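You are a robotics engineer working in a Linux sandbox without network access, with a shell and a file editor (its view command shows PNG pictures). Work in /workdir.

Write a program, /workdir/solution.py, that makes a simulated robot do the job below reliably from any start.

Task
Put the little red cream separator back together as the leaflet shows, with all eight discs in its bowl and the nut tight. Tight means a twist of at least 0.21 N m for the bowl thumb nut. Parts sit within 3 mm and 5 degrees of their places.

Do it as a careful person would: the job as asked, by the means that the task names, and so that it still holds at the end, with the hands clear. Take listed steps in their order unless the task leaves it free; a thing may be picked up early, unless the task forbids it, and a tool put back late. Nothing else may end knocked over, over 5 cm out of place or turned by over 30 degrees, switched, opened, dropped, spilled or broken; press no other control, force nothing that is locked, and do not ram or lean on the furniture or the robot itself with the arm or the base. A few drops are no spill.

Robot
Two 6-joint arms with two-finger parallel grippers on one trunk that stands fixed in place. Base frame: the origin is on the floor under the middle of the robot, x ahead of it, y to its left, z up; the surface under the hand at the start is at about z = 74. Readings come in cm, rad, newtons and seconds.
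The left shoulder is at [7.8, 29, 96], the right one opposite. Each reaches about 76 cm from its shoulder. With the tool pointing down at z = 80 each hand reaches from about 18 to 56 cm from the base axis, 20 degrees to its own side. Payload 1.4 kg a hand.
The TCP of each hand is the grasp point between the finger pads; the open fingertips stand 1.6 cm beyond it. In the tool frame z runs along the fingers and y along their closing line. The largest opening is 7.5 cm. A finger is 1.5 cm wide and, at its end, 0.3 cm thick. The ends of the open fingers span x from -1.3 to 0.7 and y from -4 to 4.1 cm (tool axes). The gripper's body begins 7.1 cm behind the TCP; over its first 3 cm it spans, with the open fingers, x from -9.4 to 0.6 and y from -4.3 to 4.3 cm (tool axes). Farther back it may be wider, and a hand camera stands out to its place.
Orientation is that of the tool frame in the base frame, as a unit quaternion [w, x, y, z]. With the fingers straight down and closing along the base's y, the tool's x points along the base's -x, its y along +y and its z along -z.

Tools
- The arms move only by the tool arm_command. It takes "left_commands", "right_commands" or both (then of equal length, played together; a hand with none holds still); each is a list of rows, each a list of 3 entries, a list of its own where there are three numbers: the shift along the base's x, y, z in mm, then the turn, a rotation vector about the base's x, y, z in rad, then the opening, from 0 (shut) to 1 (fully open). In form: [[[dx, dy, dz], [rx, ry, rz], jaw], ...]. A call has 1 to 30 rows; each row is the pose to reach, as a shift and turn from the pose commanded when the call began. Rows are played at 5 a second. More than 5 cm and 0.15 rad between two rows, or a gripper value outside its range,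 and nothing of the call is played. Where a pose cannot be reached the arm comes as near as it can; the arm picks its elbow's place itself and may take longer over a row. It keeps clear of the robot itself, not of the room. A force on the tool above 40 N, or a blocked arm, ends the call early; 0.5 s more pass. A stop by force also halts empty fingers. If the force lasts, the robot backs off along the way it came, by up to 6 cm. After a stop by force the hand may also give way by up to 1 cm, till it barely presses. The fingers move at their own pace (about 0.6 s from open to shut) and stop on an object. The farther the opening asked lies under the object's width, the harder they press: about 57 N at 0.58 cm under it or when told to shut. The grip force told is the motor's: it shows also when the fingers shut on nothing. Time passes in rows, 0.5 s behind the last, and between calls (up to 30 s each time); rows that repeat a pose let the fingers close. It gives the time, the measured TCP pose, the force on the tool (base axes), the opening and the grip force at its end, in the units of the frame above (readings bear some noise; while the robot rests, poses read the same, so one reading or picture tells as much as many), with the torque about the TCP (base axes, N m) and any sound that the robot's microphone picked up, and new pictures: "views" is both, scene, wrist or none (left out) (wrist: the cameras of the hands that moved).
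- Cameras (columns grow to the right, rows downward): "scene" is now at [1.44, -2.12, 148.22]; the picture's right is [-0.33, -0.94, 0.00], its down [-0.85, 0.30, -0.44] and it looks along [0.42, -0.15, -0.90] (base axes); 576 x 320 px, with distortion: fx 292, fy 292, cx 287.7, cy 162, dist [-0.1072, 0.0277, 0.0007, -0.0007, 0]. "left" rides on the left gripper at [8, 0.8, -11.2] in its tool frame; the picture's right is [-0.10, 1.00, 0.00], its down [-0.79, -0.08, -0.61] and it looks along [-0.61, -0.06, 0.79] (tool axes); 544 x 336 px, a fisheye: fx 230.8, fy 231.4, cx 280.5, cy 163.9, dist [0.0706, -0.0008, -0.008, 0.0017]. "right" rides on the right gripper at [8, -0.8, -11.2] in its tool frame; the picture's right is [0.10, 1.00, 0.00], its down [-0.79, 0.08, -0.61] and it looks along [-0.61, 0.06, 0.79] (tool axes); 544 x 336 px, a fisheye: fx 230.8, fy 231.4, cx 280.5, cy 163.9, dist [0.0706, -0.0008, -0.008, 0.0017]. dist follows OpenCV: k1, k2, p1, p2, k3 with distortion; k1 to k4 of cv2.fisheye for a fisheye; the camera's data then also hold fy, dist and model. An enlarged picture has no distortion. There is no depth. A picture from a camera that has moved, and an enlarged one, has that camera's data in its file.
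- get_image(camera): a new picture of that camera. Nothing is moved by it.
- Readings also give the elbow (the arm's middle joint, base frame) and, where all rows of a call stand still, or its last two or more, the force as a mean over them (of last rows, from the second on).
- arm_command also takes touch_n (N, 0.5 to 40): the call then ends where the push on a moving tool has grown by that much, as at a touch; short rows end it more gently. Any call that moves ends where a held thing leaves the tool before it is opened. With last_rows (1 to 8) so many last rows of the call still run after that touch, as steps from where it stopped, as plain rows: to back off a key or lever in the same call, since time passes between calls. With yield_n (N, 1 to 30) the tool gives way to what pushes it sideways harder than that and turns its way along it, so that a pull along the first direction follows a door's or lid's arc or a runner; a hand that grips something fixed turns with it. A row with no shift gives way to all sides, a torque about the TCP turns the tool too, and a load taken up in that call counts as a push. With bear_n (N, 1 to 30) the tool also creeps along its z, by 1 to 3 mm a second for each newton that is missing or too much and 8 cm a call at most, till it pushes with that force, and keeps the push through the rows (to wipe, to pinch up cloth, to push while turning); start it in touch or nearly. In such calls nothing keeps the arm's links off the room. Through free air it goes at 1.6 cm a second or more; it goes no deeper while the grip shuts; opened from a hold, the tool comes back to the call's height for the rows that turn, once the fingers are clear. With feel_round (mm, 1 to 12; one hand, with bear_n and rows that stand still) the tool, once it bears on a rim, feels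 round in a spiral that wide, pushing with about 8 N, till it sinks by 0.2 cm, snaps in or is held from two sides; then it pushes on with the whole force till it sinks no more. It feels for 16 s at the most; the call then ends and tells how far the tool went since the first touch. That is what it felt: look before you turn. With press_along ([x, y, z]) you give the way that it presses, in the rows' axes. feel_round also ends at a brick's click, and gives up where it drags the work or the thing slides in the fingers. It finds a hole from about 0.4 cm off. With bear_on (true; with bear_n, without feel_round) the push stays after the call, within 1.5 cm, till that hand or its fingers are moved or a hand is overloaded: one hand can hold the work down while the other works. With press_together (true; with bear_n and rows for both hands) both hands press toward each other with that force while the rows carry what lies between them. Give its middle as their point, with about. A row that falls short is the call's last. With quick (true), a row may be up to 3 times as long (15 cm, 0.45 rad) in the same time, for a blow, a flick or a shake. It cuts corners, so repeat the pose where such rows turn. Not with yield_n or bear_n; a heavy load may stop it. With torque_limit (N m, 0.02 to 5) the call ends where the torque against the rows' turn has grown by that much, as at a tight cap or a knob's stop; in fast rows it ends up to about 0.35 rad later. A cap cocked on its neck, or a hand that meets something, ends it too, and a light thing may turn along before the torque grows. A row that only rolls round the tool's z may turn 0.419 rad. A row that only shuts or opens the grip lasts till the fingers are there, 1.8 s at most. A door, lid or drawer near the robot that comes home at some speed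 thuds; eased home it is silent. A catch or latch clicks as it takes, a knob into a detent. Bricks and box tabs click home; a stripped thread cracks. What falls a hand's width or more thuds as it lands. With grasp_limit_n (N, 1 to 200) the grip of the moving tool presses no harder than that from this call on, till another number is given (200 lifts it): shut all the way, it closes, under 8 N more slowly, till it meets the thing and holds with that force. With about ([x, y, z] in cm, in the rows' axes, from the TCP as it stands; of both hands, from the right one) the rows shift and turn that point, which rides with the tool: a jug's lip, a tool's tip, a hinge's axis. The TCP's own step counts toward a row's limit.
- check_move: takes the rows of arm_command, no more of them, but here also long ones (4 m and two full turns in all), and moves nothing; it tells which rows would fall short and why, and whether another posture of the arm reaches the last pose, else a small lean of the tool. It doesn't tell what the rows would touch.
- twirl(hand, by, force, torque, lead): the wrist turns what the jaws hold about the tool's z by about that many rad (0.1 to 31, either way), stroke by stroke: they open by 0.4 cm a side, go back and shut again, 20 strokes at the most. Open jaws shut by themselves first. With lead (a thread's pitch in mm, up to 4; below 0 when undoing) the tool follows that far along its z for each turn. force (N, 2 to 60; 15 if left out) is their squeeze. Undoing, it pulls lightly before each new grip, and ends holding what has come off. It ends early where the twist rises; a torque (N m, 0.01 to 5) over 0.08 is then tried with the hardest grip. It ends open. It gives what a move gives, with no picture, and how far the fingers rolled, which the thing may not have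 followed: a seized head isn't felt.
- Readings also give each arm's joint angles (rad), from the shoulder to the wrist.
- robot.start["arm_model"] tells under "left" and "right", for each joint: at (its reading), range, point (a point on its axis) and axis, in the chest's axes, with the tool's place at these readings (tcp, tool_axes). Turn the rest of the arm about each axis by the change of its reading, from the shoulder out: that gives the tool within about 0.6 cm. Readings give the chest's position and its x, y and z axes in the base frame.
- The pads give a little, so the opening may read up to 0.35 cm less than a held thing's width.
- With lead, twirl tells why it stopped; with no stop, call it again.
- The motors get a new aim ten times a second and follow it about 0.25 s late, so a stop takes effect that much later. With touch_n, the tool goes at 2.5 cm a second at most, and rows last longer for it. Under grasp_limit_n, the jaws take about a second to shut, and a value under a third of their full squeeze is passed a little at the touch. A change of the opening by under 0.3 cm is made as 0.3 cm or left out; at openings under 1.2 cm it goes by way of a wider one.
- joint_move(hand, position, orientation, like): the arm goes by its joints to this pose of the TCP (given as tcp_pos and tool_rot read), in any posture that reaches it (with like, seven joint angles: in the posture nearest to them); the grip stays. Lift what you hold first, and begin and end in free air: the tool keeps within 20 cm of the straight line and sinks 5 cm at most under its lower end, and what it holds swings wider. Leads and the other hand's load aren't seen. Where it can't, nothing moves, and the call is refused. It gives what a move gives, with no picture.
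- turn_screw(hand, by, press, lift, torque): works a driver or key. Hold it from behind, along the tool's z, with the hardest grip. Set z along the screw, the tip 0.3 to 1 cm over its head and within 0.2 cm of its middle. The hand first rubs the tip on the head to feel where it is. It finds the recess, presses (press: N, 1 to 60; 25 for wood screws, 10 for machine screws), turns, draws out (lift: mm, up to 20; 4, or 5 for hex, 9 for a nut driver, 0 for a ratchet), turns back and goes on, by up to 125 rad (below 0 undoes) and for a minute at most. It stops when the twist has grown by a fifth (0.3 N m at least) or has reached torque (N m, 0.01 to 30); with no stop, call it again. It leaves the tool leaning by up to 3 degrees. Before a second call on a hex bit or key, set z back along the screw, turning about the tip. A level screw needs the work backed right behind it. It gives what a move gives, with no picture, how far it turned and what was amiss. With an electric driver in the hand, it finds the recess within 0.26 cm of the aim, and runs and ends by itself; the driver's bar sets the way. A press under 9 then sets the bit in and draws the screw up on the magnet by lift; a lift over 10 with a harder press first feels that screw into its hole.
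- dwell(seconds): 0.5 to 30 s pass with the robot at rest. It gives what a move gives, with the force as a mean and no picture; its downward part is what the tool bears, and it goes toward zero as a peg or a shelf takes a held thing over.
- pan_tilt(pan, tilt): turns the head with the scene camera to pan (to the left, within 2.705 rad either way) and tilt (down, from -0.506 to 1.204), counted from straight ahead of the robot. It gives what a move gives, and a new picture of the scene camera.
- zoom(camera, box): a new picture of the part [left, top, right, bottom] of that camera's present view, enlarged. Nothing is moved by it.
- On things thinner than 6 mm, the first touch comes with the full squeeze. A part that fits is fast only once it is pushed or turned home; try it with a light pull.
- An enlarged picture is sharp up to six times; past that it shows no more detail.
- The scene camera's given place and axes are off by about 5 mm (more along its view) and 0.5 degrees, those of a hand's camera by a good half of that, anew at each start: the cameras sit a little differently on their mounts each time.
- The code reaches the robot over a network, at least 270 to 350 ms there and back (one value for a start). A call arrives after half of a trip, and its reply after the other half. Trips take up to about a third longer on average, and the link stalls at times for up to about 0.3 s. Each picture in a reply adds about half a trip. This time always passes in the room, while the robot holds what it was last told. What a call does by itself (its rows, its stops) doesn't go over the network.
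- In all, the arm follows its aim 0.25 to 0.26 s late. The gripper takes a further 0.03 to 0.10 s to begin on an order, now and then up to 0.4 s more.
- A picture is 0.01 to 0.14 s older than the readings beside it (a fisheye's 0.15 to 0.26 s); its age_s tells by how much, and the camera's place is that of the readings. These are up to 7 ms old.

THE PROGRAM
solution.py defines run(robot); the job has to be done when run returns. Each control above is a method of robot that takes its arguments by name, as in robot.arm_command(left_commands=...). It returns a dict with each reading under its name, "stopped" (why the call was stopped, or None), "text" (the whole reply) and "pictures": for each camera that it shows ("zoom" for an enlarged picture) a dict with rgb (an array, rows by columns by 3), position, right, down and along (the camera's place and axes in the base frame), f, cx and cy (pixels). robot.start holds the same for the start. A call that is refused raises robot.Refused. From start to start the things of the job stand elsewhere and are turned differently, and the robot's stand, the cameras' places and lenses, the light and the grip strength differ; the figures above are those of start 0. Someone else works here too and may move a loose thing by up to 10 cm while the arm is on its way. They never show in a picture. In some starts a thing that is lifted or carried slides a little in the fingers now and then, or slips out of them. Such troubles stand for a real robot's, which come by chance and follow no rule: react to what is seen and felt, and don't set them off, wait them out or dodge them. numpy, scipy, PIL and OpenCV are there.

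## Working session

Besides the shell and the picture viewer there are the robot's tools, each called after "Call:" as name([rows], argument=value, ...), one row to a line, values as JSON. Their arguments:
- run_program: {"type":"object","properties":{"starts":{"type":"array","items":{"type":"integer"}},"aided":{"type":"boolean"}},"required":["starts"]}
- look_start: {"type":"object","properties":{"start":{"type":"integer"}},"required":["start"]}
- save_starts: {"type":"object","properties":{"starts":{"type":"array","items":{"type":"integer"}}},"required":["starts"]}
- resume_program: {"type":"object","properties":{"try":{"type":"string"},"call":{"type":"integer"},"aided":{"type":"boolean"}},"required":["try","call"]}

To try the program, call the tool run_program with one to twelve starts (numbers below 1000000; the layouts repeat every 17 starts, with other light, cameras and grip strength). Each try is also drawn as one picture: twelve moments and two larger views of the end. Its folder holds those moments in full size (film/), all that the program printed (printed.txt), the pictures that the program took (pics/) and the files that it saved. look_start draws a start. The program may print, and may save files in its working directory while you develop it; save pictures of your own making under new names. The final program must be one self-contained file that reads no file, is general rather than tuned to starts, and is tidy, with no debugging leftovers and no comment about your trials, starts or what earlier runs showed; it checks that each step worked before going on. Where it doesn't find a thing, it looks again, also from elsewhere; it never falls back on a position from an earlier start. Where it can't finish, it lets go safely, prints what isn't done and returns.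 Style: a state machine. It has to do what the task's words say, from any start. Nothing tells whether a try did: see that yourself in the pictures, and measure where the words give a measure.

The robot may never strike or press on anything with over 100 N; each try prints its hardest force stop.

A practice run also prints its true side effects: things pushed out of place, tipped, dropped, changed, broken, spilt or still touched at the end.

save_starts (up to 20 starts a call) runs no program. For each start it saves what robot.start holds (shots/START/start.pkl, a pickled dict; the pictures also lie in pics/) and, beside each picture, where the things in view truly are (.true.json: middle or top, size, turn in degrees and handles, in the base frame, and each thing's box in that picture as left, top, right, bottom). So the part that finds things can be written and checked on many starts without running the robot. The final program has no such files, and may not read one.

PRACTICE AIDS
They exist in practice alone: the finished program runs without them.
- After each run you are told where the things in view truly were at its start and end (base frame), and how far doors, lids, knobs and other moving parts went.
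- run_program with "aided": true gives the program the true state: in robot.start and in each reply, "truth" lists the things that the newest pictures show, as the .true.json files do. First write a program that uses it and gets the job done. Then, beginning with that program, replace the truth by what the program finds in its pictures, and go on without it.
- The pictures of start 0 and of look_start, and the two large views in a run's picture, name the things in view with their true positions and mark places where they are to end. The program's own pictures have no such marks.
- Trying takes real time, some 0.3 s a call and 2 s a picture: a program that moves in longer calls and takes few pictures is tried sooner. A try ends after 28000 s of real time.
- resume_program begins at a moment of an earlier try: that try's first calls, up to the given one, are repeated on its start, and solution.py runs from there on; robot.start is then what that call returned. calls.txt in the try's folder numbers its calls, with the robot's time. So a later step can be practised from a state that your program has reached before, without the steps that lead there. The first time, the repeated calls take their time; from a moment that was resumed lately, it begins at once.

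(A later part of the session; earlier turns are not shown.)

```bash
cd /workdir; cat dev/src/e_world.py; cat dev/t51.py
```

```text
# ---------------------------------------------------------------- the things on the table

GOOD_FIT = 0.42     # share of an outline that has to lie on edges


class Part(Body):
    """A part with its estimated pose."""

    def __init__(self, kind, T):
        super().__init__(kind.pieces, T)
        self.kind = kind
        self.holder = None
        self.seated = False
        self.sure = not kind.tumbles        # whether it is known which way up it lies

    def doubt(self):
        self.sure = not self.kind.tumbles

    def correct(self, step):
        self.T = motion(step, self.position) @ self.T
        if self.holder:
            self.holder.T[:2, 3] = self.position[:2]

    def rates(self, pivot):
        return {self: carried(pivot - self.position)}


class World:
    """Where the parts are, kept up to date from pictures."""

    def __init__(self, robot):
        self.belief = Belief()
        self.head = Head(robot, self.belief)
        self.arms = [Arm(robot, side, self.belief) for side in ("left", "right")]
        self.parts, self.fixtures = [], []
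        self.leaflet = None
        self.doubts = []        # places where a part seemed to lie and could not be taken
        self.bracing = {}       # an arm that holds something still for the other, with its tool pose and opening

    def other_arm(self, arm):
        return self.arms[arm is self.arms[0]]

    def of_kind(self, kind):
        return [part for part in self.parts if part.kind is kind]

    @property
    def stand(self):
        return self.of_kind(STAND)[0]

    @property
    def tower(self):
        return [part for part in self.parts if part.seated]

    @property
    def rim(self):
        """The topmost of the tower's wide parts."""
        return [part for part in self.tower if part.kind.shape.radius > 5][-1]

    def on_tower(self, part):
        return bool(level_distance(part.position, self.stand.position) < 3)

    def put_in_holder(self, part):
        part.holder = Body(part.kind.holder, pose((*part.position[:2], MAT)) @ spin(yaw_of(self.stand.T)))

    def take_out(self, part):
        """The part is no longer where the map has it; its holder stays."""
        self.parts.remove(part)
        if part.holder:
            self.fixtures.append(part.holder)
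        part.holder = None

    def put_down(self, part):
        """The part has been let go at about its pose."""
        for holder in self.holders_at(part.position) * part.sure:
            self.fixtures.remove(holder)
            part.holder = holder
        self.parts.append(part)
        self.belief.loosen(part, self.resting_spread(part, True))

    def bodies(self, without=()):
        holders = [part.holder for part in self.parts if part.holder]
        return [body for body in self.parts + holders + self.fixtures if body not in without]

    def screens(self, picture, subjects):
        """What may hide the subjects in the picture."""
        def cone(body):
            way = body.middle - picture.eye
            return way, np.linalg.norm(body.points() - body.middle, axis=1).max() / np.linalg.norm(way)

        cones = [cone(subject) for subject in subjects]
        screens = [body for body in self.bodies(subjects) for way, size in [cone(body)]
                   if any(angle_between(way, other) < size + other_size for other, other_size in cones)]
        hands = [arm for arm in self.arms if arm is picture.source or arm in self.bracing]
        return screens + [gripper_body(arm.tool, arm.width) for arm in hands]

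    def seen_rates(self, picture, part, pivot):
        """How errors make the part seem displaced in the picture."""
        rates = {member: -block for member, block in picture.source.camera_rates(pivot).items()}
        return {**rates, **(part.rates(pivot) if part else {})}

    @staticmethod
    def fit_noise(picture, pivot):
        way = pivot - picture.eye
        distance = np.linalg.norm(way)
        return spread(np.array([0.001, 0.001, 0.003]) * distance, 0.3 * DEG, swing(UP, way))

    def take_in(self, picture, rates, prior, fit):
        self.belief.update(rates, prior, fit)
        picture.T = picture.source.camera

    def fit(self, picture, part, others=(), tries=2):
        """Fits a part to the picture.  Returns the rates and the prior that go with the fit, too."""
        pivot = part.middle
        rates = self.seen_rates(picture, part, pivot)
        prior = self.belief.uncertainty(rates) + self.fit_noise(picture, pivot)
        return rates, prior, match(picture, [part], self.screens(picture, [part]) + list(others), pivot, prior, tries)

    def observe(self, picture, part, others=(), tries=2):
        """Fits a part to the picture and learns from it if the fit is good."""
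        rates, prior, fit = self.fit(picture, part, others, tries)
        if fit.support > GOOD_FIT:
            self.take_in(picture, rates, prior, fit)
        return fit

    def in_view(self, picture, count):
        """The parts that show best in the picture."""
        parts = [part for part in self.parts if picture.shows(picture.project(part.middle), 15)
                 and (part.middle - picture.eye) @ picture.T[:3, 2] > 3]
        parts.sort(key=lambda part: np.linalg.norm(part.middle - picture.eye) / np.sqrt(part.kind.shape.radius))
        return parts[:count]

    def locate_camera(self, picture):
        """Finds a camera's pose from all the parts that it shows.  Returns whether that worked."""
        parts = self.in_view(picture, 9)
        if not parts:
            return False
        pivot = np.mean([part.middle for part in parts], 0)
        rates = self.seen_rates(picture, None, pivot)
        noise = spread(0.3, 0.7 * DEG)
        prior = self.belief.uncertainty({**rates, **self.stand.rates(pivot)}) + noise
        fit = match(picture, parts, self.screens(picture, parts), pivot, prior, tries=6)
        if fit.support < 0.3:
            return False
        self.take_in(picture, {**rates, **self.stand.rates(pivot)}, prior, fit)
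        return sum(self.observe(picture, part, tries=1).support > GOOD_FIT for part in parts[:6]) >= 2

    # ------------------------------------------------------------ finding parts

    @staticmethod
    def resting_spread(part, leaning):
        turns = part.kind.turns
        if leaning:
            return spread(0.5, [7 * DEG, 7 * DEG, turns], part.T[:3, :3])
        return spread([0.5, 0.5, 0.1 if part.kind is BASE else 0.03], [0.3 * DEG, 0.3 * DEG, turns])

    @staticmethod
    def turned_right(picture, kind, T):
        """The pose, turned so that a spout's tube or the stand's label lies where the picture has it."""
        if len(kind.pieces) == 1:
            return T
        angles = np.arange(-180, 180, 2) * DEG
        if kind is STAND:
            angles, colour = np.arange(120, 241) * DEG, "red"
            points = Lathe.revolve((5.45, 4), np.linspace(-32, 32, 33) * DEG)
        else:
            colour = kind.colour
            points = np.array([(x, y, 2.5 - x / 9) for x in np.arange(6, 11.1, 0.5) for y in (-0.5, 0, 0.5)])
        poses = T @ spin(angles)
        places = apply_all(poses, points)
        shown = picture.coloured(picture.project(places), colour) != (kind is STAND)
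        hidden = Body(solid(kind.shape), T).hides(places.reshape(-1, 3), picture.eye).reshape(shown.shape)
        scores = np.where(hidden, 0.4, shown).mean(1)
        return poses[np.convolve(np.pad(scores, 3, "wrap"), np.ones(7), "valid").argmax()]

    def may_lie(self, part, leaning):
        """Tells whether the place is free; once a holder has been emptied, no more holders are assumed."""
        kind = part.kind
        if kind.holder and self.fixtures and not leaning and not self.holders_at(part.position):
            return False
        if sum(level_distance(place, part.middle) < 2 for place in self.doubts) > 1:
            return False
        shares = (1.0, 0.3) if leaning else (0.75, 0.75)
        if any(level_distance(other.middle, part.middle) < np.dot(shares, (other.kind.shape.radius, kind.shape.radius))
               for other in self.parts):
            return False
        if not leaning:
            return True
        gap = min(body.distance(part.points()).min() for body in self.fixtures + [self.leaflet])
        return gap > -0.7 and (gap < 0.7 or part.bottom < MAT + 1.0)

    def mistaken(self, picture, part):
        """Tells whether a known part of the same colour fills most of the part's place in the picture."""
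        behind = picture.eye + 1.4 * (part.surface(picture.eye) - picture.eye)
        return any(other.hides(behind, picture.eye).mean() > 0.6
                   for other in self.parts if other.kind.colour == part.kind.colour)

    def holders_at(self, position):
        return [holder for holder in self.fixtures if level_distance(holder.position, position) < 1.5]

    def sightings(self, picture, kind, centre, reach, leaning):
        """Parts of a kind that the picture seems to show round the centre, each with its support."""
        level = centre * [1, 1, 0] + UP * MAT
        if leaning:
            heights = (0, 1.2) if kind.holder else (-0.4,)      # caught on a holder; partly off the mat
            guesses = [pose(level + UP * height) @ T for T in kind.attitudes() for height in heights]
        else:
            guesses = [pose(level + UP * kind.rest)]
        likely = [option for guess in guesses
                  for option in search(picture, kind, guess, reach, kind.count + 1, 0.25 * leaning)]
        parts = (Part(kind, T) for _, T in sorted(likely, key=lambda option: -option[0]))
        parts = (part for part in parts
                 if self.may_lie(part, leaning) and not (leaning and self.mistaken(picture, part)))
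        found = []
        for part in itertools.islice(parts, 80):
            part.T = self.turned_right(picture, kind, part.T)
            if kind.holder and not leaning:
                self.put_in_holder(part)
            screens = [body for body in self.screens(picture, [part]) + [part.holder, self.leaflet]
                       if body and (leaning or getattr(body, "kind", None) is not kind)]
            prior = self.resting_spread(part, leaning) + self.fit_noise(picture, part.middle)
            fit = match(picture, [part], screens, part.middle, prior, tries=int(leaning))
            shown = fit.count / len(part.outline(picture.eye)[0])
            if fit.support > GOOD_FIT and shown > 0.45:
                part.T = motion(fit.twist, part.middle) @ part.T
                support = coverage(picture, part, screens) if leaning else fit.support
                if support > GOOD_FIT:
                    found.append((support - 0.1 * (1 - shown), part, picture, leaning))
        return found

    def missing(self):
        return [kind for kind in KINDS if len(self.of_kind(kind)) < kind.count]

    def admit(self, sightings):
        """Takes the best sightings of missing parts whose places are free into the map."""
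        for _, part, picture, leaning in sorted(sightings, key=lambda sighting: -sighting[0]):
            if part.kind in self.missing() and self.may_lie(part, leaning):
                picture.T = picture.source.camera
                if part.holder:
                    self.fixtures = [body for body in self.fixtures if body not in self.holders_at(part.position)]
                if not leaning:
                    part.T = pose((*part.position[:2], MAT + part.kind.rest)) @ spin(yaw_of(part.T))
                self.parts.append(part)
                self.belief.renew(part, self.resting_spread(part, leaning))
                self.observe(picture, part, tries=1)

    def find_in(self, pictures, centre, reach):
        """Looks for all missing parts: first upright, then leaning."""
        for leaning in (False, True):
            self.admit([sighting for kind in self.missing() for picture in pictures
                        for sighting in self.sightings(picture, kind, centre, reach, leaning)])
        return not self.missing()

    def identify(self, picture, part):
        """Finds in a close picture how the part lies, whichever way up.  Returns whether it is there."""
        self.take_out(part)
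        known = len(self.parts)
        self.admit([sighting for leaning in (False, True)
                    for sighting in self.sightings(picture, part.kind, part.middle, (2.4, 2.4), leaning)])
        for found in self.parts[known:]:
            found.sure = True
        if len(self.parts) == known:
            self.doubts.append(part.middle)
        return len(self.parts) > known

    def find_tower(self):
        """Looks with the scene camera where the tower has been moved to.  Returns whether it was found."""
        tower, stand, rim = [part for part in self.parts if self.on_tower(part)], self.stand, self.rim
        picture = self.head.look(rim.middle, 60)
        screens = self.bodies(tower)
        prior = spread([0.7, 0.7, 0.2], np.array([0.3, 0.3, 8]) * DEG)
        best = GOOD_FIT, None
        for _, T in search(picture, rim.kind, rim.T, (13, 13), 2):
            move = self.turned_right(picture, STAND, T @ inverse(rim.T) @ stand.T @ spin(-yaw_of(stand.T)))
            move = move @ inverse(stand.T)
            pivot = apply(move, stand.position)
            fit = match(picture, displaced(tower, move), screens, pivot, prior)
            best = max(best, (fit.support, motion(fit.twist, pivot) @ move), key=lambda option: option[0])
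        if best[1] is None:
            return False
        for part in tower:
            part.T = best[1] @ part.T
        self.belief.renew(stand, spread([0.6, 0.6, 0.2], np.array([0.4, 0.4, 3]) * DEG))
        for part in tower[1:]:
            self.belief.renew(part, spread(0.05, 0.5 * DEG), stand.rates(part.position))
        return True
# candidates of the any-pose search on logged pictures, with features
exec(open('/workdir/dev/t44.py').read().split("CASES=")[0])
import re,os
def cases():
    C=[]
    for f in sorted(glob.glob('/workdir/runs/03[01]_*/log.txt')):
        for l in open(f):
            m=re.match(r'\s+\[(\d+) \d+s\] (around|inspect|near) ',l)
            if m: C.append((f.split('/')[-2],int(m[1]),m[2]))
    skip=[('030_start54',n) for n in(61,91,97)]+[('031_start59',n) for n in(156,180)]
    return [c for c in C if c[:2] not in skip]
def setup(c):
    run,n,what=c; d=pickle.load(open(f'/workdir/runs/{run}/p{n:04d}.pkl','rb')); p=undump(d)
    f=[f for f in sorted(glob.glob(f'/workdir/runs/{run}/s*.bin')) if int(f.split('/')[-1][1:5])<n and ('inspect' if what=='inspect' else 'look_around') in f][-1]
    job=snapshot(f); w=job.world; part=job.part; kind=part.kind
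    centre=part.middle if what=='inspect' or part.sure or job.lost_at is None else job.lost_at
    if part in w.parts: w.take_out(part)
    for q in w.parts:
        o=[T for nm,T,h in d['parts'] if nm==q.kind.name and np.linalg.norm(T[:3,3]-q.position)<1.6]
        if o: q.correct(twist_to(q.T,o[0]))
    if d['tool'] is not None:
        a=min(w.arms,key=lambda a:np.linalg.norm(inverse(d['tool'])@p.T-a.mount)); p.source=a; a.width=d['width']; a.calibration.true_poses=lambda q,dr:d['tool'][None]
    name=TRUE_NAME.get(kind.name,kind.name)
    tr=[t for t in truths(d) if name in t.get('name','') and 'chamber' not in t['name'] or t.get('name')==kind.name]
    tr=[t for t in tr if not any(np.linalg.norm(q.middle-t['centre'])<1.8 for q in w.of_kind(kind)) and level_distance(np.array(t['centre']),w.stand.position)>3]
    t=min(tr,key=lambda t:level_distance(np.array(t['centre']),centre),default=None)
    truth=(np.array(t['centre']),t['tilt']) if t else (None,0) if kind in(FLOAT,PLUG,NUT,TANK) else None
    return job,p,kind,centre,{'inspect':(2.4,2.4),'around':(14,14),'near':(8,8)}[what],truth
def right(part,truth):
    return truth is not None and (truth[0] is None or np.linalg.norm(part.middle-truth[0])<2.0) and abs(part.lean/DEG-truth[1])<12
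def one(c):
    job,p,kind,centre,reach,truth=setup(c); w=job.world; t=time.process_time(); out=[]
    for leaning in(False,True):
        for s,part,_,_ in w.sightings(p,kind,centre,reach,leaning):
            screens=w.screens(p,[part])+[w.leaflet]+[part.holder]*bool(part.holder)
            px,nr=evenly(p,*visible_outline(p,[part],screens),400); o,st=p.edges(px,nr,2); ag=st*np.exp(-.5*(o/.9)**2)
            out.append(dict(s=s,leaning=leaning,T=part.T,lean=part.lean/DEG,mid=part.middle,ok=right(part,truth),px=px,ag=ag,cov=coverage(p,part,screens)))
    return c,kind.name,truth,out,time.process_time()-t
if __name__=='__main__':
    import multiprocessing as mp
    R=[]
    for r in mp.Pool(2).imap(one,cases()):
        R.append(r); c,k,truth,out,t=r; pickle.dump(R,open('/tmp/t51.pkl','wb'))
        b=lambda L:max(L,key=lambda o:o['s'],default=None); F=lambda o:'-' if not o else '%.2f %s n%d l%.0f'%(o['s'],'L' if o['leaning'] else 'U',len(o['ag']),o['lean'])
        print(c[0][2:],c[1],c[2],k[-6:],truth and truth[1],'| ok',F(b([o for o in out if o['ok']])),'| bad',F(b([o for o in out if not o['ok']])),'%.0fs'%t,flush=True)
```

```bash
cd /workdir; cat dev/src/b_vision.py
```

```text
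# ---------------------------------------------------------------- pictures

def camera_pose(data):
    return pose(data["position"], orthonormal([data["right"], data["down"], data["along"]]))


class Picture:
    """An image with its camera; T holds the camera's right, down and viewing axes."""

    def __init__(self, data):
        self.T = camera_pose(data)
        self.focal = np.array([data["f"], data.get("fy", data["f"])])
        self.centre = np.array([data["cx"], data["cy"]])
        self.lens, self.k = data.get("model"), data.get("dist")
        self.rgb = np.asarray(data["rgb"])[..., :3]
        self.size = np.array(self.rgb.shape[1::-1])
        self.tone = cv2.GaussianBlur(16 * np.sqrt(self.rgb.astype(np.float32) + 8), (0, 0), 0.8)
        self.grain = 3 + 3 * float(np.median(np.linalg.norm(self.tone[::4, 1::4] - self.tone[::4, :-1:4], axis=-1)))
        self.maps = {}

    @property
    def eye(self):
        return self.T[:3, 3]

    def project(self, points):
        local = (np.asarray(points) - self.eye) @ self.T[:3, :3]
        k = self.k
        if self.lens == "fisheye":
            r = np.linalg.norm(local[..., :2], axis=-1, keepdims=True) + 1e-9
            t = np.arctan2(r, local[..., 2:])
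            plane = local[..., :2] / r * t * (1 + k[0] * t ** 2 + k[1] * t ** 4 + k[2] * t ** 6 + k[3] * t ** 8)
        else:
            plane = local[..., :2] / np.maximum(local[..., 2:], 1e-3)
            if self.lens is not None:
                r2 = np.minimum((plane ** 2).sum(-1, keepdims=True), 3)
                skew = np.array([k[3], k[2]])
                plane = plane * (1 + k[0] * r2 + k[1] * r2 ** 2 + 2 * (plane @ skew)[..., None]) + r2 * skew
        return plane * self.focal + self.centre

    def shows(self, pixels, margin=3):
        return ((pixels > margin) & (pixels < self.size - 1 - margin)).all(-1)

    def sample(self, pixels, image=None):
        flat = pixels.reshape(-1, 2).astype(np.float32)
        grid = np.resize(flat, (len(flat) // 1024 + 1, 1024, 2))
        values = cv2.remap(self.tone if image is None else image, grid, None, cv2.INTER_LINEAR,
                           borderMode=cv2.BORDER_REPLICATE)
        return values.reshape(-1, 3)[:len(flat)].reshape(*pixels.shape[:-1], 3)

    def coloured(self, pixels, colour):
        """Tells which pixels have the colour."""
        if colour not in self.maps:
            smooth = cv2.blur(self.rgb, (2, 2)).astype(np.float32)
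            self.maps[colour] = np.pad(COLOURS[colour](*smooth.transpose(2, 0, 1)), 1)
        at = np.clip(pixels + 1.5, 0, self.size + 1).astype(int)
        return self.maps[colour][at[..., 1], at[..., 0]]

    def trace(self, points, tangents):
        """Pixels of outline points and the outline's normals there."""
        pixels = self.project(points)
        return pixels, unit(self.project(points + 0.01 * tangents) - pixels)[:, ::-1] * [-1, 1]

    def edges(self, pixels, normals, reach):
        """Offset along each normal to the likeliest edge within reach, and its strength (0 to 1)."""
        offsets = np.arange(-reach - 1, reach + 1.01, 0.5)
        line = pixels[:, None] + offsets[:, None] * normals[:, None]
        aside = 1.5 * normals[:, None, ::-1] * [1, -1]
        left, middle, right = self.sample(np.stack([line - aside, line, line + aside]))
        mean = (left + middle + right) / 3
        across = np.linalg.norm(mean[:, 2:] - mean[:, :-2], axis=-1)
        along = np.linalg.norm(right - left, axis=-1)[:, 2:-2] / 3
        before, here, after = across[:, :-2], across[:, 1:-1], across[:, 2:]
        sharp = np.maximum(here - 1.5 * along, 0) * (here >= before) * (here > after)
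        strength = sharp ** 2 / (sharp ** 2 + self.grain ** 2)
        best = np.arange(len(pixels)), (strength * np.exp(-(offsets[2:-2] / reach) ** 2)).argmax(1)
        bend = np.minimum(before[best] - 2 * here[best] + after[best], -1e-6)
        fine = np.clip(0.25 * (before[best] - after[best]) / bend, -0.5, 0.5)
        return offsets[2:-2][best[1]] + fine, strength[best] * self.shows(pixels)

    def evidence(self, pixels, normals, blur):
        """How much more than its surroundings the picture has of edges with these normals."""
        if blur not in self.maps:
            gx, gy = [cv2.Sobel(self.tone, cv2.CV_32F, *order) / 8 for order in ((1, 0), (0, 1))]
            xx, yy, xy = [(a * b).sum(2) for a, b in ((gx, gx), (gy, gy), (gx, gy))]
            energy = xx + yy + 1e-6
            strength, cos2, sin2 = energy / (energy + self.grain ** 2), (xx - yy) / energy, 2 * xy / energy
            layers = []
            for angle in np.arange(8) * np.pi / 4:
                fit = np.square(np.square(0.5 + 0.5 * (cos2 * float(np.cos(angle)) + sin2 * float(np.sin(angle)))))
                layer = cv2.GaussianBlur(strength * fit, (0, 0), blur)
                layers.append(layer - cv2.blur(layer, (int(10 * blur) | 1,) * 2))
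            self.maps[blur] = np.pad(np.stack(layers), ((0, 0), (1, 1), (1, 1)))
        direction = np.round(np.arctan2(normals[..., 1], normals[..., 0]) * 8 / np.pi).astype(int) % 8
        at = np.clip(pixels + 1.5, 0, self.size + 1).astype(int)
        return self.maps[blur][direction, at[..., 1], at[..., 0]]


# ---------------------------------------------------------------- fitting outlines

@dataclass
class Fit:
    twist: np.ndarray     # lays the bodies on what the picture shows
    info: np.ndarray      # information that the picture gives about the twist
    support: float        # share of the visible outline that lies on edges
    count: int            # visible outline points


def visible_outline(picture, bodies, screens, margin=3):
    points, tangents = [np.zeros((0, 3))], [np.zeros((0, 3))]
    for body in bodies:
        p, t = body.outline(picture.eye)
        seen = picture.shows(picture.project(p), margin) & ((p - picture.eye) @ picture.T[:3, 2] > 1)
        p, t = p[seen], t[seen]
        for other in itertools.chain(bodies, screens):
            if other is not body and len(p):
                seen = ~other.hides(p + 0.03 * unit(picture.eye - p), picture.eye)
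                p, t = p[seen], t[seen]
        points.append(p)
        tangents.append(t)
    return np.concatenate(points), np.concatenate(tangents)


def evenly(picture, points, tangents, count):
    """Pixels and normals of about so many outline points; where they crowd in the picture, they count once."""
    pixels, normals = picture.trace(points, tangents)
    cell = max(np.ptp(pixels, axis=0).max() / 30, 2.5)
    single = np.sort(np.unique((pixels // cell) @ [1, 4096], return_index=True)[1])
    single = single[::max(1, len(single) // count)]
    return pixels[single], normals[single]


def coverage(picture, body, screens):
    """The share of the body's outline that lies on edges, lessened if that is so on some sides only."""
    pixels, normals = evenly(picture, *visible_outline(picture, [body], screens), 400)
    offset, strength = picture.edges(pixels, normals, 2)
    agreement = strength * np.exp(-0.5 * (offset / 0.9) ** 2)
    x, y = np.linalg.svd(pixels - pixels.mean(0), full_matrices=False)[0].T
    sides = np.round(np.arctan2(y, x) * 8 / TURN) % 8
    shares = [agreement[sides == side].mean() for side in np.unique(sides)]
    return float(np.mean(shares) - np.std(shares) ** 2 * 2)


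def displaced(bodies, move):
    return [Body(body.pieces, move @ body.T) for body in bodies]


def pixel_rates(picture, points, pivot):
    """Derivative of the pixels by a twist about the pivot: points by 2 by 6."""
    here = picture.project(points)
    shift = np.stack([picture.project(points + 1e-3 * axis) - here for axis in np.eye(3)], -1) * 1e3
    return np.concatenate([shift, np.cross((points - pivot)[:, None], shift)], -1)


def snap(picture, outline, pivot, prior, twist, reaches):
    """Draws an outline, given at twist zero, onto the edges.  prior: information about the twist."""
    points, tangents = outline
    noise = 1.0 + len(points) / 100
    info = np.zeros((6, 6))
    for reach in reaches:
        move = motion(twist, pivot)
        moved = apply(move, points)
        pixels, normals = picture.trace(moved, tangents @ move[:3, :3].T)
        offset, strength = picture.edges(pixels, normals, reach)
        rates = np.einsum("ni,nij->nj", normals, pixel_rates(picture, moved, pivot + twist[:3]))
        step, scale = np.zeros(6), max(0.8, reach / 2.5)
        for _ in range(4):
            weighted = rates.T * (strength / (1 + ((offset - rates @ step) / scale) ** 2) ** 2 / noise)
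            info = weighted @ rates
            step = np.linalg.solve(info + prior, weighted @ offset - prior @ twist)
        twist = twist + step
    agreement = strength * np.exp(-0.5 * ((offset - rates @ step) / 0.9) ** 2)
    return twist, info, float(agreement.mean())


def guesses(picture, outline, pivot, covariance, count):
    """Twists within the covariance at which the outline falls on many edges, best first."""
    thin = max(1, len(outline[0]) // 300)
    points, tangents = outline[0][::thin], outline[1][::thin]
    rates = pixel_rates(picture, points, pivot)
    root = np.linalg.cholesky(covariance)
    values, vectors = np.linalg.eigh(np.einsum("nia,nib->ab", rates @ root, rates @ root) / len(points))
    blur = 2.0 if values[-1] < 20 ** 2 else 3.0
    ranges = [np.arange(-n, n + 1) * 1.4 * blur / sigma for sigma in np.sqrt(values[-4:] + 1e-9)
              for n in [min(int(2.7 * sigma / (1.4 * blur)), 30)]]
    grid = np.stack(np.meshgrid(*ranges), -1).reshape(-1, 4)
    grid = grid[np.argsort((grid ** 2).sum(1))[:30000]]
    grid = grid[(grid ** 2).sum(1) < 3.2 ** 2]
    twists = grid @ (root @ vectors[:, -4:]).T
    pixels, normals = picture.trace(points, tangents)
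    scores = np.concatenate([picture.evidence(pixels + np.einsum("nij,kj->kni", rates, chunk), normals, blur).mean(1)
                             for chunk in np.array_split(twists, len(twists) // 2000 + 1)])
    scores = scores * (1 - 0.015 * (grid ** 2).sum(1))
    chosen = []
    while len(chosen) < count and scores.max() > -np.inf:
        best = scores.argmax()
        chosen.append(twists[best])
        scores[(grid - grid[best]) ** 2 @ values[-4:] < (2.5 * blur) ** 2] = -np.inf
    return chosen


def match(picture, bodies, screens, pivot, covariance, tries=3):
    """Fits the bodies as one rigid group to the picture.  The screens hide them and stay put."""
    prior = np.linalg.inv(covariance)
    outline = visible_outline(picture, bodies, screens)
    if len(outline[0]) < 20:
        return Fit(np.zeros(6), np.zeros((6, 6)), 0.0, 0)
    coarse = [part[::max(1, len(part) // 400)] for part in outline]
    starts = guesses(picture, outline, pivot, covariance, tries) if tries else [np.zeros(6)]
    results = [snap(picture, coarse, pivot, prior, start, (7, 5, 4, 3, 2)) for start in starts]
    twist = max(results, key=lambda r: r[2] - 0.002 * r[0] @ prior @ r[0])[0]
    move = motion(twist, pivot)
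    points, tangents = visible_outline(picture, displaced(bodies, move), screens)
    if len(points) < 20:
        return Fit(np.zeros(6), np.zeros((6, 6)), 0.0, 0)
    outline = apply(inverse(move), points), tangents @ move[:3, :3]
    twist, info, support = snap(picture, outline, pivot, prior, twist, (3, 2, 2))
    return Fit(twist, info, support, len(points))


def search(picture, kind, guess, reach, count, rough=0.0):
    """Scores and likely poses of a part, best first: the guess, shifted level by up to reach (x, y).

    rough: by how much the guess's outline may differ from the part's.
    """
    distance = np.linalg.norm(guess[:3, 3] - picture.eye)
    blur = max(2, int(np.ceil(rough * picture.focal[0] / distance)))
    tile, cells = distance / 7, int(np.ceil(picture.focal[0] / 7 / (1.75 * blur)))
    steps = (np.arange(cells) + 0.5) * tile / cells - tile / 2
    offsets = np.stack(np.meshgrid(steps, steps, 0), -1).reshape(-1, 3)
    places, scores = [np.zeros((0, 3))], [np.zeros(0)]
    for x, y in itertools.product(*[np.arange(-r + tile / 2, r + tile / 2, tile) for r in reach]):
        body = Body(solid(kind.shape), pose((x, y, 0)) @ guess)
        if not picture.shows(picture.project(body.middle), -picture.focal[0] / 14):
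            continue
        surface = body.surface(picture.eye)
        shifts = picture.project(body.middle + offsets[:, None]) - picture.project(body.middle)
        share = picture.coloured(picture.project(surface[::max(1, len(surface) // 24)]) + shifts, kind.colour).mean(1)
        likely = share > 0.4
        if likely.any():
            pixels, normals = evenly(picture, *body.outline(picture.eye), 70)
            places.append(body.position + offsets[likely])
            scores.append(picture.evidence(pixels + shifts[likely], normals, blur).mean(1) * share[likely] * blur)
    places, scores = np.concatenate(places), np.concatenate(scores)
    best = []
    while len(best) < count and len(scores) and scores.max() > 0.04:
        place = places[scores.argmax()]
        best.append((scores.max(), pose(place, guess[:3, :3])))
        scores[np.linalg.norm(places - place, axis=1) < 0.7 * kind.shape.radius] = 0
    return best


# ---------------------------------------------------------------- what is known, and how well

class Belief:
    """One Kalman filter over the errors of all its members: arms, scene camera and parts.

    A measured quantity is given as rates: for each member, its derivative by that member's error.
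    """

    def __init__(self):
        self.slots, self.covariance = {}, np.zeros((0, 0))

    def matrix(self, rates):
        matrix = np.zeros((len(next(iter(rates.values()))), len(self.covariance)))
        for member, block in rates.items():
            matrix[:, self.slots[member]] = block
        return matrix

    def uncertainty(self, rates):
        matrix = self.matrix(rates)
        return matrix @ self.covariance @ matrix.T

    def renew(self, member, noise, rates=None):
        """From now on the member's error is this quantity plus noise."""
        if member not in self.slots:
            self.slots[member] = slice(len(self.covariance), len(self.covariance) + len(noise))
            self.covariance = np.pad(self.covariance, (0, len(noise)))
        slot = self.slots[member]
        change = np.eye(len(self.covariance))
        change[slot] = self.matrix(rates) if rates else 0
        self.covariance = change @ self.covariance @ change.T
        self.covariance[slot, slot] += noise

    def loosen(self, member, noise):
        self.covariance[self.slots[member], self.slots[member]] += noise

    def update(self, rates, prior, fit):
        """Takes in a fit that was made with this prior: the quantity's uncertainty plus the fit's own noise."""
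        gain = self.covariance @ self.matrix(rates).T @ np.linalg.inv(prior)
        self.covariance -= gain @ (prior - np.linalg.inv(np.linalg.inv(prior) + fit.info)) @ gain.T
        self.covariance = (self.covariance + self.covariance.T) / 2
        step = gain @ fit.twist
        for member, slot in self.slots.items():
            member.correct(step[slot])
```

```bash
cd /workdir; cat dev/src/c_parts.py
```

```text
# ---------------------------------------------------------------- the parts

MAT = 74.9      # height of the mat that the parts lie on


def rod(radius, top, bottom=0.0):
    return Lathe([(0, bottom), (radius, bottom), (radius, top), (0, top)])


def stand_pieces():
    """The stand with its label, which is on the +x side."""
    body = Lathe([(0, 0), (6.78, 0), (6.78, 1.2), (5.6, 2), (5.2, 6), (5.2, 9), (4.6, 9), (4.6, 6), (1.1, 6),
                  (1.1, 6.4), (0.48, 6.4), (0.48, 7.55), (0.3, 7.8), (0, 7.8)], smooth=(3, 4, 7))
    arc = np.linspace(-32.2, 32.2, 13) * DEG
    lower, upper = Lathe.revolve((5.58, 2.81), arc), Lathe.revolve((5.34, 5.22), -arc)
    return solid(body) + solid(Wire([*lower, *upper, lower[0]], 0.25))


def spout_pieces(height):
    """A spout with its tube along +x."""
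    body = Lathe([(4.2, 0), (4.5, 0), (4.5, 0.7), (5.2, 0.7), (5.2, height - 0.05), (4.6, height), (4.6, 1.0),
                  (4.3, 1.0), (3.6, height - 1.2), (3.4, height - 1.2)], smooth=(1, 2, 6, 7))
    tube = Lathe([(0, 0), (0.94, 0), (0.8, 6.1), (0, 6.1)], smooth=(1,))
    return solid(body) + [(tube, pose((5.15, 0, 1.92), turn([0, 96.5 * DEG, 0])))]


def cone_pieces(top):
    return solid(Lathe([(0.75, 0.88), (1.09, 0.88), (2.3, 0), (2.42, 0), (2.42, 0.22), (1.1, 1.2)]
                       + [(1.1, top)] * (top > 1.2) + [(0.75, top)], smooth=(2,)))


PEG = solid(Lathe([(0, 0), (0.9, 0), (0.9, 2.1), (0.6, 2.1), (0.6, 3.0), (0.45, 3.2), (0, 3.2)]))
BARS = [(rod(0.38, 6.95), pose((3.47, side * 1.77, 0.62), turn([0, -90 * DEG, 0]))) for side in (-1, 1)]
SOCKET = solid(rod(1.4, 3.5))
LEAFLET = solid(Block([(-19.5 - back - z / 5, y, z) for back in (0, 8) for y in (-20, 20) for z in (-1, 29)]))

COLOURS = {
    "red": lambda r, g, b: r > 1.7 * np.maximum(g, b),
    "blue": lambda r, g, b: b > 1.35 * r,
    "yellow": lambda r, g, b: (g > 1.55 * b) & (r < 1.6 * g),
    "white": lambda r, g, b: (g > 110) & (r < 1.3 * b) & (b < 1.15 * r),
    "steel": lambda r, g, b: (r < 1.4 * b) & (b < 1.3 * r) & (g > 30),
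    "black": lambda r, g, b: np.maximum(r, g) < 75,
}


@dataclass(eq=False)
class Kind:
    name: str
    pieces: list
    colour: str
    rest: float = 0.0       # height over the mat at which its holder bears it
    holder: list = None
    count: int = 1
    most_lean: float = 180  # at which it is looked for; a part with two like faces never leans over 90 degrees

    @property
    def shape(self):
        return self.pieces[0][0]

    @property
    def tumbles(self):
        """Whether it may come to lie on its side or upside down."""
        return self.most_lean > 30

    @property
    def turns(self):
        """How far a turn about its axis is open to a fit: only a tube or a label shows it."""
        return (3 if len(self.pieces) > 1 else 0.01) * DEG

    def attitudes(self):
        """Poses in which it may lean or lie, with its middle over the origin and its lowest point at height 0."""
        step = np.clip(1.1 / np.hypot(self.shape.radius, self.shape.height / 2), 13 * DEG, 20 * DEG)
        for lean in np.linspace(0, self.most_lean * DEG, round(self.most_lean * DEG / step) + 1):
            body = Body(solid(self.shape), pose(rotation=turn([0, lean, 0])))
            lying = pose(-np.r_[body.middle[:2], body.bottom]) @ body.T
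            yield from spin(np.linspace(0, TURN, max(1, round(TURN * np.sin(lean) / step)), endpoint=False)) @ lying


STAND = Kind("stand", stand_pieces(), "red", most_lean=0)
BASE = Kind("bowl base", solid(Lathe(
    [(0, 0), (1.4, 0), (1.4, 1.8), (3.1, 1.8), (3.1, 2.4), (2.53, 2.4), (2.4, 2.8), (1.1, 2.8), (1.1, 3.7),
     (0.7, 3.7), (0.7, 9.58), (0.55, 9.77), (0, 9.77)])), "steel")
RING = Kind("bowl ring", solid(Lathe([(2.56, 0), (2.94, 0), (2.93, 0.35), (2.57, 0.35)])), "black", 1.0, BARS,
            most_lean=60)
DISC = Kind("cone disc", cone_pieces(1.2), "steel", 1.2, PEG, 8)
DIVIDER = Kind("dividing disc", cone_pieces(2.2), "white", 1.2, PEG)
HOOD = Kind("bowl hood", solid(Lathe(
    [(0.73, 5.2), (2.65, 3.8), (2.65, 0), (2.95, 0), (2.95, 4), (1.6, 5.2), (1.6, 6), (0.73, 6)],
    smooth=(0, 1))), "steel")
NUT = Kind("thumb nut", solid(Lathe([(0.72, 0), (1.54, 0), (1.54, 1.1), (1.45, 1.2), (0.72, 1.2)], smooth=(3,))),
           "yellow", most_lean=90)
SKIM_SPOUT = Kind("skim milk spout", spout_pieces(5.2), "blue", most_lean=26)
CREAM_SPOUT = Kind("cream spout", spout_pieces(4.2), "yellow", most_lean=26)
CHAMBER = Kind("float chamber", solid(Lathe(
    [(0, 0), (4.5, 0), (4.5, 0.7), (5.2, 0.7), (5.2, 4.24), (4.57, 4.3), (4.57, 0.9), (3.2, 0.9), (3.2, 2.31),
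     (2.97, 2.45), (2.95, 0.9), (0, 0.9)], smooth=(1, 2, 6, 7))), "white", most_lean=26)
FLOAT = Kind("float", solid(Lathe(
    [(0, 0), (2.4, 0), (2.76, 0.33), (2.76, 1.07), (2.62, 1.22), (0.69, 1.2), (0.69, 2.3), (0.59, 2.48), (0, 2.48)],
    smooth=(1, 3, 6))), "red")
TANK = Kind("tank", solid(Lathe(
    [(0, 0), (4.5, 0), (4.5, 0.7), (5.02, 0.7), (6.87, 3.75), (6.87, 8.4), (7.05, 8.7), (6.59, 8.7), (6.55, 3.9),
     (4.91, 1.1), (1.17, 1.1), (1.17, 3.4), (0.81, 3.4), (0.55, 3.0), (0.55, 1.1), (0, 1.1)],
    smooth=(1, 2, 4, 5, 8, 10, 13, 14))), "steel", most_lean=26)
PLUG = Kind("plug", solid(Lathe(
    [(0, 0), (0.24, 0), (0.5, 0.38), (0.5, 8.29), (1.1, 8.29), (1.1, 9.64), (0.88, 9.8), (0, 9.8)], smooth=(2, 5))),
    "black", 0.0, SOCKET)
KINDS = [STAND, SKIM_SPOUT, CREAM_SPOUT, TANK, CHAMBER, BASE, DIVIDER, DISC, HOOD, RING, FLOAT, PLUG, NUT]


# ---------------------------------------------------------------- the leaflet

@dataclass
class Grip:
    height: float           # of the contact on the part
    depth: float            # of the fingertips under the contact
    width: float            # of what the fingers close on
    opening: float          # while they come and go
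    force: float
    wall: float = 0.0       # radius of the wall that is pinched; 0 for a grip across the middle
    tilt: float = 12.0      # how far the tool best leans (degrees)
    press: float = 0.0      # how far the soft arm is told to press the fingertips on the table


GRIPS = {
    BASE: Grip(7.4, 1.3, 1.4, 3.6, 40),
    RING: Grip(0.17, 0.5, 5.9, 6.9, 18),
    DISC: Grip(0.11, 0.7, 4.84, 6.2, 15),
    DIVIDER: Grip(0.11, 0.7, 4.84, 6.2, 15),
    HOOD: Grip(2.9, 1.3, 5.9, 7.5, 25),
    NUT: Grip(0.75, 0.5, 3.0, 4.3, 25, tilt=0),
    SKIM_SPOUT: Grip(4.2, 0.5, 0.6, 1.45, 40, wall=4.9),
    CREAM_SPOUT: Grip(3.2, 0.5, 0.6, 1.45, 40, wall=4.9),
    CHAMBER: Grip(3.2, 0.5, 0.6, 1.8, 40, wall=4.9),
    FLOAT: Grip(2.0, 0.5, 1.36, 2.8, 15, tilt=20),
    TANK: Grip(7.4, 1.3, 0.47, 2.4, 55, wall=6.82, tilt=35),
    PLUG: Grip(8.95, 1.0, 2.2, 3.8, 30, tilt=35),
}
GIVING_GRIPS = {        # for a hand that holds a fallen part out to the other
    **GRIPS,
    BASE: Grip(2.1, 0.8, 6.2, 7.5, 40),
    FLOAT: Grip(0.7, 0.7, 5.52, 7.0, 15),
    PLUG: Grip(5.0, 0.6, 1.0, 2.8, 30),
}


@dataclass
class Step:
    kind: Kind
    on: Kind                # the part that guides it
    height: float           # of its seat over that part's foot
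    mouth: float            # height over the seat at which it lands if it is out of line
    drop: float = 0.0       # height over the seat at which the fingers let go of it, to slide the rest of the way
    push: float = 0.5       # if they don't: how far the soft arm is told to press on
    bearing: float = None   # direction of a spout's tube, from the stand's front
    play: float = 0.25      # how far it may seem to be over or under its seat
    lean: float = 4.0       # and how many degrees it may seem to lean there


STEPS = [
    Step(BASE, STAND, 6.4, 1.4),
    Step(RING, BASE, 2.4, 0.7, drop=0.1, play=0.14, lean=2.0),
    *[Step(DISC, BASE, 2.9 + 0.388 * k, 6.2 - 0.388 * k, drop=5.25 - 0.388 * k) for k in range(8)],
    Step(DIVIDER, BASE, 6.0, 3.1, drop=2.15),
    Step(HOOD, BASE, 2.8, 3.4),
    Step(NUT, BASE, 9.7, 0.3, push=0.2, play=0.3),
    Step(SKIM_SPOUT, STAND, 8.3, 0.7, bearing=-60 * DEG),
    Step(CREAM_SPOUT, SKIM_SPOUT, 4.5, 0.7, bearing=60 * DEG),
    Step(CHAMBER, CREAM_SPOUT, 3.5, 0.7),
    Step(FLOAT, CHAMBER, 0.9, 1.4),
    Step(TANK, CHAMBER, 3.6, 0.7),
    Step(PLUG, TANK, 1.1, 2.3),
]
THREAD = 0.9        # how far the nut runs down from the top of the thread
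TIGHT = 0.33        # N m; well over what is asked, as the reading is rough
FRICTION = 0.12     # N m; what the joints add to the reading of the twist


# ---------------------------------------------------------------- the gripper, in the tool frame

# The fingers' y counts outward from the pad.
FINGERTIP = np.array([(0.59, 1.18, -2.32), (0.55, 0.75, -1.19), (0.58, 0.27, 1.38), (0.52, 0.2, 1.58), (0.48, 0, 1.51),
                      (-0.51, 0, 1.46), (-1.49, 0, 0.46), (-2.38, 0, -0.58)])
FINGER_ROOT = np.array([(0.8, 0, -5.7), (0.8, 2.6, -5.7), (-9.3, 0, -5.7), (-9.3, 2.0, -5.7)])
PALM = np.array(list(itertools.product((-9.4, 0.8), (-6, 6), (-5.7, -17))))


def pad_contact(depth, tilt):
    """The middle of the level line across the pads that lies this far over their lowest corner."""
    corner, *far_edge = FINGERTIP[4:] + [0, 0, 0.04]
    up, forward = -np.array([np.sin(tilt), 0, np.cos(tilt)]), np.array([-np.cos(tilt), 0, np.sin(tilt)])
    edge = np.array([corner, *far_edge]) - corner
    return corner + depth * up + forward * (np.interp(depth, edge @ up, edge @ forward) - depth * np.tan(tilt)) / 2


def both_fingers(points, opening):
    return [(points + [0, opening / 2, 0]) * [1, side, 1] for side in (-1, 1)]


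def gripper_body(tool, opening, palm=True):
    corners = both_fingers(np.vstack([FINGERTIP, FINGER_ROOT]), opening) + [PALM] * palm
    return Body([(Block(points, 0.08), np.eye(4)) for points in corners], tool)


def finger_points(opening):
    """Points along the edges of the fingers."""
    tips = [(0.5, 0, 1.55), (0.5, 0.3, 1.55), (-0.5, 0, 1.5), (-0.5, 0.3, 1.5)]
    shares = np.array([0, 0.12, 0.25, 0.4, 0.55, 0.7, 0.85, 1])[:, None, None]
    return np.concatenate(both_fingers((tips + shares * (FINGER_ROOT - tips)).reshape(-1, 3), opening))


def hand_balls(camera):
    """Centres and radii of balls that fill the gripper's body and its camera."""
    palm = [(x, y, -7.8, 1.5) for x in np.linspace(-8.2, -0.4, 4) for y in np.linspace(-4.8, 4.8, 5)]
    motor = [(-4.4, 0, z, 3.4) for z in (-11, -14, -17)]
    housing = camera[:3, 3] - 1.3 * camera[:3, 2]
    strut = [(*point, 0.8) for point in np.linspace((0, 0, -13), housing, 4)[:-1]]
    return np.array(palm + motor + strut + [(*housing, 2.0)])
```

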